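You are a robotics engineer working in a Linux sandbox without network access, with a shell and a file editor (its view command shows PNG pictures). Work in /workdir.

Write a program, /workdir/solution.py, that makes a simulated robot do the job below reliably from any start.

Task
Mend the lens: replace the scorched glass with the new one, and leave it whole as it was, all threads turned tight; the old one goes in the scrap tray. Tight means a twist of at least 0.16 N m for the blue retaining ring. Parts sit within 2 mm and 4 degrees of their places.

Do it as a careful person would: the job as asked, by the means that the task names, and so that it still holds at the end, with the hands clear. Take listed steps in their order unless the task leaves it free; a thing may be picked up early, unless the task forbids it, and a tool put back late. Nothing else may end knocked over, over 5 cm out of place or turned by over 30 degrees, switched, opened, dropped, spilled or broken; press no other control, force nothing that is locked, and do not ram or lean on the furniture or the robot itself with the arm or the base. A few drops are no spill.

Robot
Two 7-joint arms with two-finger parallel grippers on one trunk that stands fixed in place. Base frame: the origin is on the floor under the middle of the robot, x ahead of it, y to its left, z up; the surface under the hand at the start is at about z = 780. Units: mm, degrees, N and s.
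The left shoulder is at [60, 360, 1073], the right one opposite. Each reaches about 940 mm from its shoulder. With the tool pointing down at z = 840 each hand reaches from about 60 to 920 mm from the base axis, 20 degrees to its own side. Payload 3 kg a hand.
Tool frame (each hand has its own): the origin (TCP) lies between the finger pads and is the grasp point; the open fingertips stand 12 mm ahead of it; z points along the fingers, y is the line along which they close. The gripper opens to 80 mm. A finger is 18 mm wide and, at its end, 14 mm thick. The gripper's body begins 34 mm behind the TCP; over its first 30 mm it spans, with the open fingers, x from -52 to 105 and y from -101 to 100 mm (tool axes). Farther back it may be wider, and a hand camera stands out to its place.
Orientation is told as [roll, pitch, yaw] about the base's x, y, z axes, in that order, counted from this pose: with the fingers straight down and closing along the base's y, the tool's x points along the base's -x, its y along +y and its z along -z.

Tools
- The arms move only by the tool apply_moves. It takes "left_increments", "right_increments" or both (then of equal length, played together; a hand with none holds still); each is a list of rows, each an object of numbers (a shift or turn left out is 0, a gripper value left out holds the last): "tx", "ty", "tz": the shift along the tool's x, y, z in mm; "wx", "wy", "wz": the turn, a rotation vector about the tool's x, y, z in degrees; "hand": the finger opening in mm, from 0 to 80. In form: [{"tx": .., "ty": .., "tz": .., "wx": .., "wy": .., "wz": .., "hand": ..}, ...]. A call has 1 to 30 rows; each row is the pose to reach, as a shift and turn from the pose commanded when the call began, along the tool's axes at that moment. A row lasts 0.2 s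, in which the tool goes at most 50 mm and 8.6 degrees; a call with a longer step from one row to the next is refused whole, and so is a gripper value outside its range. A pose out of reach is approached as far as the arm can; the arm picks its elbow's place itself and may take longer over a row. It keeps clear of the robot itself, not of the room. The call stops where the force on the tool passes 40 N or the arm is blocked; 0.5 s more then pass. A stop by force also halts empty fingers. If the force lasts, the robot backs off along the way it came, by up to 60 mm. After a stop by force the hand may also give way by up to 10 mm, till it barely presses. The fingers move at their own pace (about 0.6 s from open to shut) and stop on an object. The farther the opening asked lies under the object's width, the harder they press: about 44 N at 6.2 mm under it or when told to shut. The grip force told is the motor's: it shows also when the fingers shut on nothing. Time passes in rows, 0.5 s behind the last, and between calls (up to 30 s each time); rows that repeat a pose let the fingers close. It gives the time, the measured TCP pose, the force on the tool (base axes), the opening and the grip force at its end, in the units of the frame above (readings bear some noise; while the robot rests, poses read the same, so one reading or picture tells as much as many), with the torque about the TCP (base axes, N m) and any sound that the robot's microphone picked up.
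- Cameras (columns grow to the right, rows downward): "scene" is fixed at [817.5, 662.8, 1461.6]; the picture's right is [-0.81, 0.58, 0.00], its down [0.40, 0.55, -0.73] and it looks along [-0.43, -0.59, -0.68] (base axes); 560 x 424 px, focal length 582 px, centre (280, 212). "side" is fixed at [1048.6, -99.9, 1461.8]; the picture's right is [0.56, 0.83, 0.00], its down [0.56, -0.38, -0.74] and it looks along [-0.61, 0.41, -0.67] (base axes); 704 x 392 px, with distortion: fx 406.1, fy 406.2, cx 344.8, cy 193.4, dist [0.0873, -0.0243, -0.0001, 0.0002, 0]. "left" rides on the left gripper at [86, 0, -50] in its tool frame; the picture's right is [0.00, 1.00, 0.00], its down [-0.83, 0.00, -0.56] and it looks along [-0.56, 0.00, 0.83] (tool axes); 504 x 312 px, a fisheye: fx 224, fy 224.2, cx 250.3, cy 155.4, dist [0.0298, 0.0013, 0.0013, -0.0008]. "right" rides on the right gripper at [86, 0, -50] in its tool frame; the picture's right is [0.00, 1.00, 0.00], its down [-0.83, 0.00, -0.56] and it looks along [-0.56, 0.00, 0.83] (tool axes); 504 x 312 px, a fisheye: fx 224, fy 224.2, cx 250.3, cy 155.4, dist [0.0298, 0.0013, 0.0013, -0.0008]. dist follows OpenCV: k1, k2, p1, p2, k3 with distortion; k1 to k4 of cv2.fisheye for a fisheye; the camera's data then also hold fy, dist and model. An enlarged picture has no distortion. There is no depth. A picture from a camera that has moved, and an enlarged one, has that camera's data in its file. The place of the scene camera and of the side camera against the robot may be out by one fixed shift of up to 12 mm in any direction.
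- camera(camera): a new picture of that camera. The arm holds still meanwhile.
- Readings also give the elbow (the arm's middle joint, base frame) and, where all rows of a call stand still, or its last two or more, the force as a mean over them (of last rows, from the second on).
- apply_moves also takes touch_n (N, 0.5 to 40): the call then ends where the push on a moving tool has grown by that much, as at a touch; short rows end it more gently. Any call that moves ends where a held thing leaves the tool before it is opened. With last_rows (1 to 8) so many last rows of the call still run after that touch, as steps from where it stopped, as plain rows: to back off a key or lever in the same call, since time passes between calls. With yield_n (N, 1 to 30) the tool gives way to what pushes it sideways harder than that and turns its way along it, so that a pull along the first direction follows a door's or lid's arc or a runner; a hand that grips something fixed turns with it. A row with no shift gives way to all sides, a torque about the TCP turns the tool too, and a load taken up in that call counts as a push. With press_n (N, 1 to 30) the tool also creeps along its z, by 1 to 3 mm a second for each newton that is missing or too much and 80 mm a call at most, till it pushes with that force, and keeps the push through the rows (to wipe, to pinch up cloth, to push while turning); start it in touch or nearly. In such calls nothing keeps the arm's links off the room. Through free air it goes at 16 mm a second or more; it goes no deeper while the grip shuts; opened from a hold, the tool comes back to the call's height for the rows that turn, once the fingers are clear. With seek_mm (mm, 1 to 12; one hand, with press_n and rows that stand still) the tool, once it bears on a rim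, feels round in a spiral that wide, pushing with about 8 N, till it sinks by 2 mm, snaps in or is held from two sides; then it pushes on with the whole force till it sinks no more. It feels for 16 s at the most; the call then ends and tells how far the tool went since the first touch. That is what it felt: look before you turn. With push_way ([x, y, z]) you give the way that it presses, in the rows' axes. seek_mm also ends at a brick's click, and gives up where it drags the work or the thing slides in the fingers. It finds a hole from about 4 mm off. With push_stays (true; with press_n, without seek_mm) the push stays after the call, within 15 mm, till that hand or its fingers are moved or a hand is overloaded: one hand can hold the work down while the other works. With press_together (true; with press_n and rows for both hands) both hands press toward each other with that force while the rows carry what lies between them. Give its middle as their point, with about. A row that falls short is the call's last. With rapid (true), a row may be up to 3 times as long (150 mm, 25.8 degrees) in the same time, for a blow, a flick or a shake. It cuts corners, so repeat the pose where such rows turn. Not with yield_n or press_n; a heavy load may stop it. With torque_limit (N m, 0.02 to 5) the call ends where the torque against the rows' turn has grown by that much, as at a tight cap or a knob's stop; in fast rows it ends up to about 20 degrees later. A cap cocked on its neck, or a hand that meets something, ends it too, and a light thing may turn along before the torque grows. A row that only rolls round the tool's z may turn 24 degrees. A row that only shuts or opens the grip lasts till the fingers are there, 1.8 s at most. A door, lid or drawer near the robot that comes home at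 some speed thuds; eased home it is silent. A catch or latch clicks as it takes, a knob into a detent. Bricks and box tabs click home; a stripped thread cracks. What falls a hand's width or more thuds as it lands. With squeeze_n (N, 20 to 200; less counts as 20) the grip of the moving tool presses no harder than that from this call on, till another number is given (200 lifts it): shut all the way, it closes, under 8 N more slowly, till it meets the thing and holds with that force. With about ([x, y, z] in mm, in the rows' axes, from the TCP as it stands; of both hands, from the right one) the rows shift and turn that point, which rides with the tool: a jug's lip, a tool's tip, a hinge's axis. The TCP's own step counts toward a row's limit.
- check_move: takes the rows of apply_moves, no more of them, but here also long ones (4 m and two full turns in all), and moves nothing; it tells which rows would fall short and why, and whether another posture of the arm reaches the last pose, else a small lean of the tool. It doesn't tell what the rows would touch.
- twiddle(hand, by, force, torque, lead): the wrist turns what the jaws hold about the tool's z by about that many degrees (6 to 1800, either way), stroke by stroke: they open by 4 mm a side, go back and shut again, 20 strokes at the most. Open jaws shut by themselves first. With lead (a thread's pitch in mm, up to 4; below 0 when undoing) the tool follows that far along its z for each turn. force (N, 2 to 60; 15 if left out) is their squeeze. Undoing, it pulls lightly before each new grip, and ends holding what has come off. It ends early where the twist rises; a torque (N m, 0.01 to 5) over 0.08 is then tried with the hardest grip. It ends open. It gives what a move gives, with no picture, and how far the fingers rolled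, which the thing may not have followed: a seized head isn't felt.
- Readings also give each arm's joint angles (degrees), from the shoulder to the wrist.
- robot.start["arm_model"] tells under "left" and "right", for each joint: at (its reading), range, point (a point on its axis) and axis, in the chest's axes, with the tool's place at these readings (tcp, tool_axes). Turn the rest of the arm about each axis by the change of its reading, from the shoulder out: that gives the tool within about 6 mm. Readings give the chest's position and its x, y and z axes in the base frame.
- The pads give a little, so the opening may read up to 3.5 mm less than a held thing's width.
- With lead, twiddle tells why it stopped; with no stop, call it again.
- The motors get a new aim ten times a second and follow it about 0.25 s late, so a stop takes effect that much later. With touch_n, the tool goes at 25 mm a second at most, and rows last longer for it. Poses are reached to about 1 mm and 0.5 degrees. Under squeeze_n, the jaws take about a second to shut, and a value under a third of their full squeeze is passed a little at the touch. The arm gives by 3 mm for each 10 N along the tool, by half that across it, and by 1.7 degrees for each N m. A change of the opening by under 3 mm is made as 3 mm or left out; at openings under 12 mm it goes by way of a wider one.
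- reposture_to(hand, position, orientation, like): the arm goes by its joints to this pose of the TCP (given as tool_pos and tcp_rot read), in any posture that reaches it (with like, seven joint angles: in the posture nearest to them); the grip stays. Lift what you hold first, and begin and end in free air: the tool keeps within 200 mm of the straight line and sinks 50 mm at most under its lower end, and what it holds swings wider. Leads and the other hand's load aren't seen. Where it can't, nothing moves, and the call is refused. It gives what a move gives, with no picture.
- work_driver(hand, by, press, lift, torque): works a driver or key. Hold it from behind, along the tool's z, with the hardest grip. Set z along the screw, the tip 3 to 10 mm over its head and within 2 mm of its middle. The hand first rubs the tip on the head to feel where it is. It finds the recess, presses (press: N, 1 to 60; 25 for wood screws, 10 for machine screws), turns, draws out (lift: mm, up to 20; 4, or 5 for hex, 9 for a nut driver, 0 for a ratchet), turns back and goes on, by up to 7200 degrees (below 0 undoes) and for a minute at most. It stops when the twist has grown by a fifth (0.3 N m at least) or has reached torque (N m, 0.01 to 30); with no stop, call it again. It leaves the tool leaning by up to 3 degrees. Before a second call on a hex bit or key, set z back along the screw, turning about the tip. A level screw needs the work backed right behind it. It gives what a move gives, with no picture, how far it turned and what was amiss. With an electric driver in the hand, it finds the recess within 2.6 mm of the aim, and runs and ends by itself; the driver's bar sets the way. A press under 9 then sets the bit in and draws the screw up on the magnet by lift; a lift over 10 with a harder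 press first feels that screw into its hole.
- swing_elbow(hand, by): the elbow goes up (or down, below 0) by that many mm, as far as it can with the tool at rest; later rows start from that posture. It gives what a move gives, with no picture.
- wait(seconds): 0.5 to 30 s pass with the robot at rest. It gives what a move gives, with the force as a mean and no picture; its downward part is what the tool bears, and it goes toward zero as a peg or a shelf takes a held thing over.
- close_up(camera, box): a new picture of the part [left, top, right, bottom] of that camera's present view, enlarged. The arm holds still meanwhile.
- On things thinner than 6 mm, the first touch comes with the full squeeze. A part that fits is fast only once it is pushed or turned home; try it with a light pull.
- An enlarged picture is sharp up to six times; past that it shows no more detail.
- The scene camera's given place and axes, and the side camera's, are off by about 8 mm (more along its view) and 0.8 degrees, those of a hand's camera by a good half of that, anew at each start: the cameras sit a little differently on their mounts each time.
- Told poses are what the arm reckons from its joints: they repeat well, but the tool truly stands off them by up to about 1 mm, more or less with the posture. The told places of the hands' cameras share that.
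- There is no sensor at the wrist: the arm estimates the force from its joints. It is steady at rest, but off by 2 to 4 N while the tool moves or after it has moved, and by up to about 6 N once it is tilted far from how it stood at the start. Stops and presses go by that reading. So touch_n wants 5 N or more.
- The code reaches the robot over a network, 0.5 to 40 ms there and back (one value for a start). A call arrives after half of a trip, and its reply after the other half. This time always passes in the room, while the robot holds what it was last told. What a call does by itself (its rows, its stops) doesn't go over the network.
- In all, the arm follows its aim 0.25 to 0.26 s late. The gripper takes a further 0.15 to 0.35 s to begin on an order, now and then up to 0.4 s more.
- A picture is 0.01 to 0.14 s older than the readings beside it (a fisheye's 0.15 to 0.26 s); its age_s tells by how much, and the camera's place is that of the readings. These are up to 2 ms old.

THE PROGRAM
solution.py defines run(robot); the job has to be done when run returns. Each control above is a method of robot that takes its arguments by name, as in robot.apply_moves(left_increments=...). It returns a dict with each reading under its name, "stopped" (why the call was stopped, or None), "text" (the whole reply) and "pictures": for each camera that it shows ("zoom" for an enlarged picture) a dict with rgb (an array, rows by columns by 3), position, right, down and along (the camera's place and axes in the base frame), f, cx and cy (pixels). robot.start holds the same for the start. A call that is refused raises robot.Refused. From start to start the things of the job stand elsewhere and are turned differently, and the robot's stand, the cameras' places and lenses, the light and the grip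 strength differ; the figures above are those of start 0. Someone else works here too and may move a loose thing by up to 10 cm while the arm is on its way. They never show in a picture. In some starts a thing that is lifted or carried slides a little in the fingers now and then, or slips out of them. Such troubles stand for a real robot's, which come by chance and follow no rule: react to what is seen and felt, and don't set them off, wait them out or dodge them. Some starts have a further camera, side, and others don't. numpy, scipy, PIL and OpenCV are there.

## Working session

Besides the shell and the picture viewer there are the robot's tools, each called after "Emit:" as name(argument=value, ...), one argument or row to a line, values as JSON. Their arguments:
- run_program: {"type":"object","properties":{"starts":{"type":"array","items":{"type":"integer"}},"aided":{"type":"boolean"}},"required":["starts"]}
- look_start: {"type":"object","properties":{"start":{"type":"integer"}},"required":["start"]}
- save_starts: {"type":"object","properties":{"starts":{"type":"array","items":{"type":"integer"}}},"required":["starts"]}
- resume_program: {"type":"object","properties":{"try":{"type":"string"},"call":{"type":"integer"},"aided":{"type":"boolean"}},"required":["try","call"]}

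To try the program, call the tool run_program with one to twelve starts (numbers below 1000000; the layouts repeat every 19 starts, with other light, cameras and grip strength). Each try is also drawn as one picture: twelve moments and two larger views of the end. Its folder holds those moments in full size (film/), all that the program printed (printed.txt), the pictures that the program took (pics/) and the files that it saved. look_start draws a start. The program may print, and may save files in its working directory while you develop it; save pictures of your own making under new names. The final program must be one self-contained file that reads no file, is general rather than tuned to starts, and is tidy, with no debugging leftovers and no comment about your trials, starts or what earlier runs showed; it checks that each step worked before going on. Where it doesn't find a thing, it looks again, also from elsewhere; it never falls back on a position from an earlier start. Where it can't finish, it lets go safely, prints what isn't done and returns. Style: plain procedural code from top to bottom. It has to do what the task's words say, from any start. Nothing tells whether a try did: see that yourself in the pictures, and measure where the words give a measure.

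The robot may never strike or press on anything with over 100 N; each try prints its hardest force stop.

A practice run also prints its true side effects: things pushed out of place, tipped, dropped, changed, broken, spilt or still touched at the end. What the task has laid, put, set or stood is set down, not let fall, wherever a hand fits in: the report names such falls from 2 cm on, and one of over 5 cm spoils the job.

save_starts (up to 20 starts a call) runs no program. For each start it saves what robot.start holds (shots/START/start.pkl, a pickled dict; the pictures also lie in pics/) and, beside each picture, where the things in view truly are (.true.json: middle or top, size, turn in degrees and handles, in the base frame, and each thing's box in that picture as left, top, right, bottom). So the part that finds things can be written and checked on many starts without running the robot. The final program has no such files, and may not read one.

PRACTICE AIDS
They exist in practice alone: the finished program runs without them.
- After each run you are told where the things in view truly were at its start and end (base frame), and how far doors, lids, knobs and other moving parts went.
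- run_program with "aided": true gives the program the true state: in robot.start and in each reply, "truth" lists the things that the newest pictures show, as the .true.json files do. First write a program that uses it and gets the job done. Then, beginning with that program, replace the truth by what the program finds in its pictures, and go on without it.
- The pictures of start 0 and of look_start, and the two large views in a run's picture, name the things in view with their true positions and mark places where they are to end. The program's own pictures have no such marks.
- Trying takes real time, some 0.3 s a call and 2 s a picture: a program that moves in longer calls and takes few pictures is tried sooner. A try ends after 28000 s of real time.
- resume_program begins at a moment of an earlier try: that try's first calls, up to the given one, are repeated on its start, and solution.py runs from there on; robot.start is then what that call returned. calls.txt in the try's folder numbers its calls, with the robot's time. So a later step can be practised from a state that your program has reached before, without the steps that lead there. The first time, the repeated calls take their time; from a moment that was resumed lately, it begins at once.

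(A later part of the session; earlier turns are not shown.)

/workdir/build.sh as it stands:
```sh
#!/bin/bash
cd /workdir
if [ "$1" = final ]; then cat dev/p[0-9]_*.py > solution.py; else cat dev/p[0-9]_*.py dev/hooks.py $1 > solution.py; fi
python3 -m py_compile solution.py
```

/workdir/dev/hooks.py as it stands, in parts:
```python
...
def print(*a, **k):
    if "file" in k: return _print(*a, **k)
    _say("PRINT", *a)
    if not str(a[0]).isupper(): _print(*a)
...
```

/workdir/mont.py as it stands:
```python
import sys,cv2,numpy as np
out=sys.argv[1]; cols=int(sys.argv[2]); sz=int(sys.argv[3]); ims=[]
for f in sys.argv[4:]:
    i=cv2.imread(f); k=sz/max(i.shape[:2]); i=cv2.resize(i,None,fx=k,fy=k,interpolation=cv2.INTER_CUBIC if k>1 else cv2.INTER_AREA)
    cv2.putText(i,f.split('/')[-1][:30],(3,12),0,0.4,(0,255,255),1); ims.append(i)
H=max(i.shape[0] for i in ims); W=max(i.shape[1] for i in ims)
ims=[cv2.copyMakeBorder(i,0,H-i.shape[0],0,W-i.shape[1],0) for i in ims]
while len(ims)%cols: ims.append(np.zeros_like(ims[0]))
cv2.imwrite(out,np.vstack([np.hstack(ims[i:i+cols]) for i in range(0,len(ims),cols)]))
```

```bash
cd /workdir && for d in runs/042_start209 runs/043_start2{15,16,17,19,21,22,23} runs/048_start*; do echo -n "${d##*start} "; awk '{printf "%s", substr($4,1,1)=="a"?".":(substr($4,1,3)=="cam"?"C":(substr($4,1,3)=="clo"?"z":substr($4,1,1)))}' $d/calls.txt | sed -E 's/\.{20,}/~/g; s/^[^~]*~//'; echo; done; cmp solution.py sol_042.py && echo unchanged
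```

```text
209 z......C.C.z..z...z..z......C.z..z...z..z.....Cz..zCzzzzzz.zC...z...z....zz.......z...zC...z...z....zz.....z...zC...z...z....zz.......z..z...z~z..
215 z......C.C.z..z...z..z.......C.z..z...z..z......Cz...z...zC...z...z....zz.....z...zC...z...z....zz.....z...zC...z...z....zz......z..z...z~z..
216 z......C.C.z..z...z..z......C.z..z...z..z.....Cz..zCzzzzzz...zC..c.z...z....zz.......zz.......z...zC...z...z....zz.....z...zC...z...z....zz......z..z...z~z..
217 z......C.C.z..z...z..z......C.z..z...z..z.....Cz..z.zC...z...z....zz.......z...zC...z...z....zz.....z....zC...z...z.....zz.......z..z...z~z..
219 z......C.C.z..z...z..z......C.z.c.z...z..z.....Cz..z...zC...z...z....zz.......z...zC...z...z....zz.....z...zC...z...z....zz......z..z...z~z..
221 z......C.C.z..z...z..z.......C.z..z...z..z.....Cz...zCzzzzzz...zC...z...z....zz.......z...zC...z...z....zz.....z...zC...z...z....zz......z..z...z~z..
222 z.......C.C.z..z...z..z......C.z..z...z..z......Cz....z.zC...z...z....zz.......z...zC...z...z....zz.....z...zC...z...z....zz......z..z...z~z..
223 z......C.C.z..z...z..z.......C.z..z...z..z.....Cz...z...zC...z...z....zz.......z...zC...z...z....zz.....z...zC...z...z....zz......z..z...z~z..
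224 z......C.C.z..z...z..z......C.z..z...z..z......Cz..z....zC...z...z....zz.......z...zC.....z...z....zz.....z...zC...z...z....zz......z..z...z~z..
225 z......C.C.z..z...z..z......C.z..z...z..z.....Cz..zCzzzzzz...zC...z...z....zz.......z...zC...z...z....zz.....z...zC...z...z....zz......z..z...z~z..
226 Cz..Cz.C.C..zC...z...z...z......C.C.z..z...z..z.......C.z..z...z..z.....Cz...zCzzzzz.zC...z...z....zz.......z...zC...z...z....zz.....z...zC...z...z....zz......z..z...z~z..
227 z......C.C.z..z...z..z......C.z..z...z..z.....Cz..z....zC..c.z...z....zz.......z...zC...z...z....zz.....z...zC...z...z....zz......z..z...z~z..
228 Cz.Cz.C.C.zC...z...z...z......C.C.z..z...z..z......C.z..z...z..z.....Cz..z.zC...z...z....zz.....z...zC...z...z....zz.....z...zC...z...z....zz......z..z...z~z..
229 z......C.C.z..z...z..z......C.z..z...z..z.....Cz..z...zC...z...z.....zz.......z...zC...z...z....zz.....z...zC...z...z....zz......z..z...z~z..
230 z......C.C.z..z...z..z......C.z..z...z..z.....Cz..C.C..zC.....c.z...z...z........zC...z...z....zz.....z...zC...z...z....zz.....z...zC...z...z....zz......z..z...z~z..
231 z......C.C.z..z...z..z......C.z..z...z..z.....Cz..zC....c.z...z....zz.......z...zC...z...z....zz.....z...zC...z...z....zz......z..z...z~z..
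232 z......C.C.z..z...z..z......C.z..z...z..z.....Cz..zCzzzzzz...zC..c.z...z....zz.......z...zC...z...z....zz.....z...zC...z...z....zz......z..z...z~z..
233 z......C.C.z..z...z..z......C..z..z...z..z.....Cz...z...zC...z...z....zz.......z...zC...z...z....zz.....z...zC...z...z....zz......z..z...z~z..
unchanged
```

View /workdir/runs/048_start226/film.png

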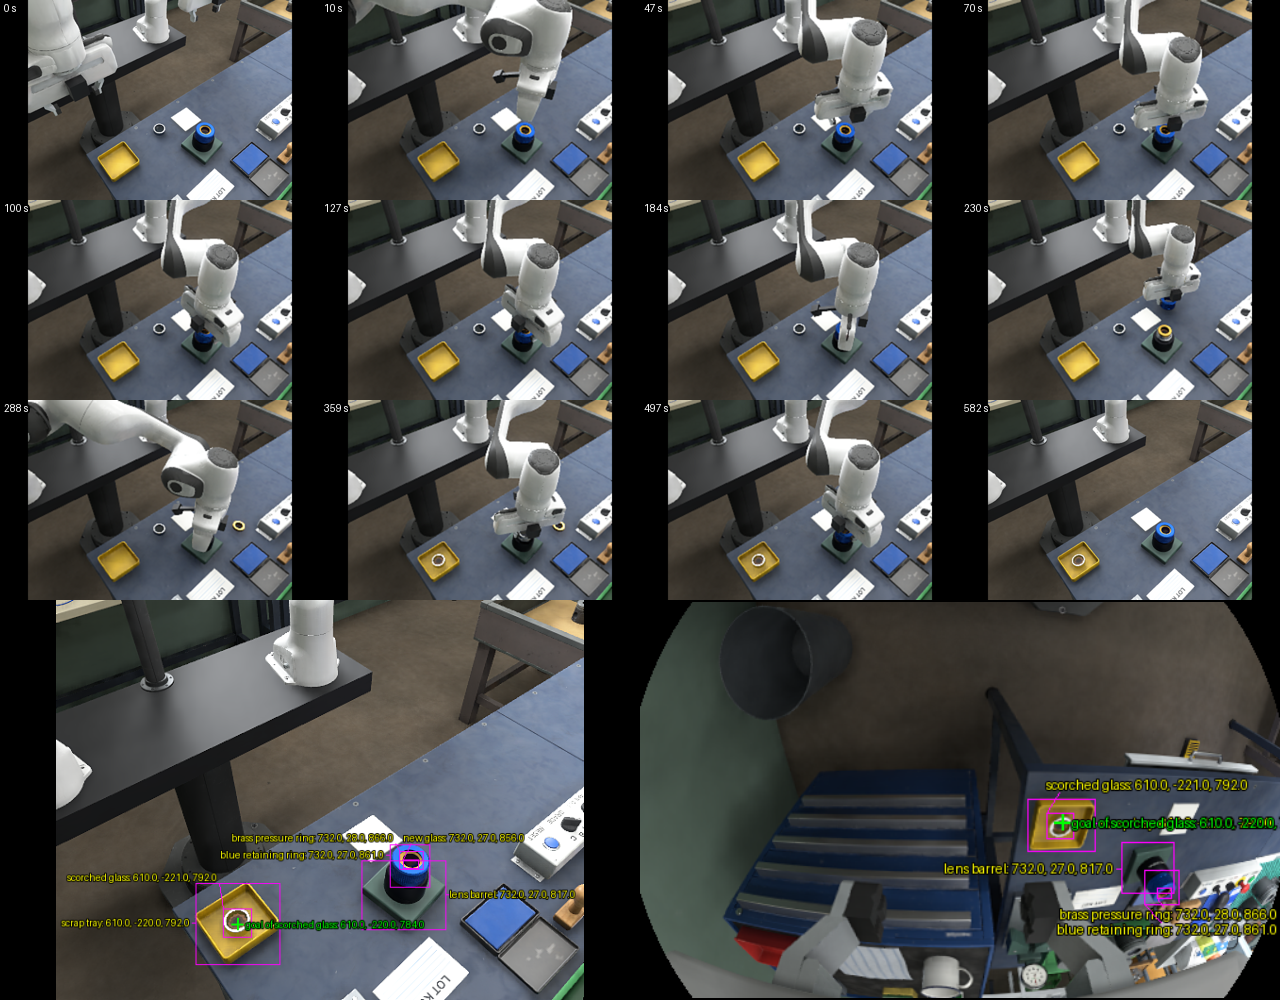

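```bash
cd /workdir && F=""; for s in 226 228; do d=runs/048_start$s/pics; f=$(ls $d | grep png | awk -F_ '{n=$1+0; if (n-p>30 && !done) {print; done=1} p=n}'); F="$F $d/$f"; done; echo $F; python3 mont.py /tmp/a.png 2 504 $F
```

```text
runs/048_start226/pics/132_left.png runs/048_start228/pics/138_left.png
```

View /tmp/a.png

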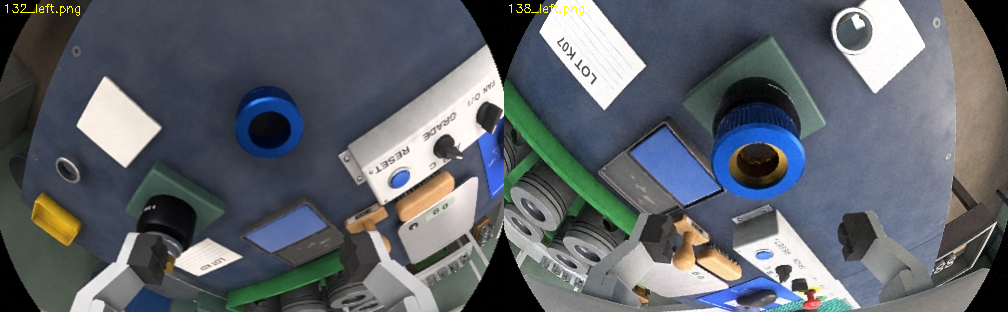

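```bash
cd /workdir && for s in 226 228; do awk '$4=="apply_moves"{r++; next} {if (r>20 && !d) {print FILENAME, $0; d=1}; r=0}' runs/048_start$s/calls.txt; done; sed -n 96,108p runs/048_start226/calls.txt; echo; sed -n 100,114p runs/048_start228/calls.txt; cat > solution.py <<'EOF'
def run(robot):
    print({k: v for k, v in robot.start.items() if k.startswith("left") and ("gap" in k or "gripper" in k or "pos" in k)})
EOF
```

```text
runs/048_start226/calls.txt 106 193.9 s camera
runs/048_start228/calls.txt 112 195.8 s camera
96 174.1 s apply_moves
97 178.2 s apply_moves
98 179.7 s apply_moves
99 183.8 s apply_moves
100 186.1 s apply_moves
101 187.6 s apply_moves
102 188.3 s apply_moves
103 191.3 s apply_moves
104 192.2 s apply_moves
105 193.9 s apply_moves
106 193.9 s camera
107 194.3 s close_up
108 196.7 s apply_moves

100 169.8 s apply_moves
101 171.3 s apply_moves
102 175.4 s apply_moves
103 177.2 s apply_moves
104 178.7 s apply_moves
105 182.8 s apply_moves
106 184.9 s apply_moves
107 189.0 s apply_moves
108 191.3 s apply_moves
109 192.9 s apply_moves
110 193.8 s apply_moves
111 195.7 s apply_moves
112 195.8 s camera
113 196.2 s close_up
114 199.5 s apply_moves
```

Emit:
resume_program(
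  try="048_start226",
  call=104,
)

```text
start 226: the program ran to its end; ended at 192 s after 0 calls; force stops 0; side effects: none; picture: runs/049_start226/film.png
truly, at the start (base frame, mm): lens barrel middle [732.0, 27.0, 817.0], turned -82.0 degrees; new glass middle [594.0, -44.0, 788.0], turned -52.0 degrees; brass pressure ring middle [732.0, 27.0, 866.0], turned -82.0 degrees; blue retaining ring middle [732.0, 27.0, 861.0], turned -82.0 degrees; scorched glass middle [732.0, 27.0, 856.0], turned -82.0 degrees; lens scrap top [610.0, -220.0, 784.0], turned -90.0 degrees; scrap tray middle [610.0, -220.0, 792.0], turned -90.0 degrees; white optics pad middle [615.0, 65.0, 782.0], turned -90.0 degrees; blue reset button middle [838.0, 269.0, 826.0], slid to -0.0 (shut 0.0, open 2.0); grade dial middle [835.0, 328.0, 834.0], turned to -45.0 degrees (shut -45.0, open 45.0); enamel mug middle [960.0, -420.0, 910.0], turned 110.0 degrees
truly, at the end (base frame, mm): lens barrel middle [732.0, 27.0, 817.0], turned -82.0 degrees; new glass middle [594.0, -44.0, 788.0], turned -52.0 degrees; brass pressure ring middle [731.0, 26.0, 866.0], turned -82.0 degrees; blue retaining ring middle [715.0, 193.0, 797.0], turned -152.0 degrees; scorched glass middle [731.0, 26.0, 856.0], turned -82.0 degrees; lens scrap top [610.0, -220.0, 784.0], turned -90.0 degrees; blue reset button middle [838.0, 269.0, 826.0], slid to -0.0 (shut 0.0, open 2.0); white optics pad middle [615.0, 65.0, 782.0], turned -90.0 degrees; grade dial middle [835.0, 328.0, 834.0], turned to -45.0 degrees (shut -45.0, open 45.0); ink pad middle [900.0, 110.0, 788.0], turned -90.0 degrees; rubber stamp middle [930.0, 209.0, 819.0], turned -90.0 degrees; extractor switch middle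 [835.0, 392.0, 834.0], turned to 40.0 degrees (shut -40.0, open 40.0); keyboard drawer middle [658.0, 230.0, 650.0], slid to 0.0 (shut 0.0, open 240.0); small cleaning brush middle [940.0, 300.0, 797.0], turned -90.0 degrees; white lot card middle [855.0, -60.0, 781.0], turned -87.0 degrees; dark piston middle [1053.0, 122.0, 822.0], turned -90.0 degrees
truly, parts that move: blue reset button slides from 0 (shut) to 2 (open) mm: -0 at the start, -0 to -0 on the way, -0 at the end; grade dial turns from -45 (shut) to 45 (open) degrees: -45 at the start, -45 to -45 on the way, -45 at the end; keyboard drawer slides from 0 (shut) to 240 (open) mm: 0 at the start, 0 to 0 on the way, 0 at the end; extractor switch turns from -40 (shut) to 40 (open) degrees: 40 at the start, 40 to 40 on the way, 40 at the end
{'left_tool_pos': [702.1, 184.2, 935.2], 'left_finger_gap': 0.0, 'left_gripper_force': 18.4}
```

Emit:
resume_program(
  try="048_start228",
  call=110,
)

```text
start 228: the program ran to its end; ended at 194 s after 0 calls; force stops 0; side effects: none; picture: runs/050_start228/film.png
truly, at the start (base frame, mm): lens barrel middle [697.0, 294.0, 817.0], turned -85.0 degrees; new glass middle [587.0, 269.0, 793.0], turned 157.0 degrees; brass pressure ring middle [697.0, 294.0, 866.0], turned -85.0 degrees; blue retaining ring middle [697.0, 294.0, 861.0], turned -85.0 degrees; scorched glass middle [697.0, 294.0, 856.0], turned -85.0 degrees; lens scrap top [631.0, 47.0, 784.0], turned 54.0 degrees; white optics pad middle [557.0, 292.0, 782.0], turned -72.0 degrees; scrap tray middle [631.0, 47.0, 792.0], turned 54.0 degrees; white lot card middle [805.0, 140.0, 781.0], turned -87.0 degrees
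truly, at the end (base frame, mm): lens barrel middle [697.0, 294.0, 817.0], turned -85.0 degrees; new glass middle [587.0, 269.0, 793.0], turned 157.0 degrees; brass pressure ring middle [697.0, 294.0, 866.0], turned -85.0 degrees; blue retaining ring middle [697.0, 294.0, 864.0], turned -58.0 degrees; scorched glass middle [697.0, 294.0, 856.0], turned -85.0 degrees; lens scrap top [631.0, 47.0, 784.0], turned 54.0 degrees; ink pad middle [850.0, 310.0, 788.0], turned -90.0 degrees; white optics pad middle [557.0, 292.0, 782.0], turned -72.0 degrees; blue reset button middle [788.0, 469.0, 826.0], slid to -0.0 (shut 0.0, open 2.0); white lot card middle [805.0, 140.0, 781.0], turned -87.0 degrees; rubber stamp middle [880.0, 409.0, 819.0], turned -90.0 degrees; grade dial middle [785.0, 528.0, 834.0], turned to -45.0 degrees (shut -45.0, open 45.0); scrap tray middle [631.0, 47.0, 792.0], turned 54.0 degrees; small cleaning brush middle [890.0, 500.0, 797.0], turned -90.0 degrees; dark piston middle [1003.0, 322.0, 822.0], turned -90.0 degrees; extractor switch middle [785.0, 592.0, 834.0], turned to 40.0 degrees (shut -40.0, open 40.0)
truly, parts that move: blue reset button slides from 0 (shut) to 2 (open) mm: -0 at the start, -0 to -0 on the way, -0 at the end; keyboard drawer slides from 0 (shut) to 240 (open) mm: 0 at the start, 0 to 0 on the way, 0 at the end; grade dial turns from -45 (shut) to 45 (open) degrees: -45 at the start, -45 to -45 on the way, -45 at the end; extractor switch turns from -40 (shut) to 40 (open) degrees: 40 at the start, 40 to 40 on the way, 40 at the end
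{'left_tool_pos': [698.4, 293.4, 935.0], 'left_finger_gap': 0.0, 'left_gripper_force': 19.6}
```

```bash
cd /workdir && ./build.sh final && cmp solution.py runs/048_start233/solution.py && echo "restored, identical to the tested file"
```

```text
restored, identical to the tested file
```

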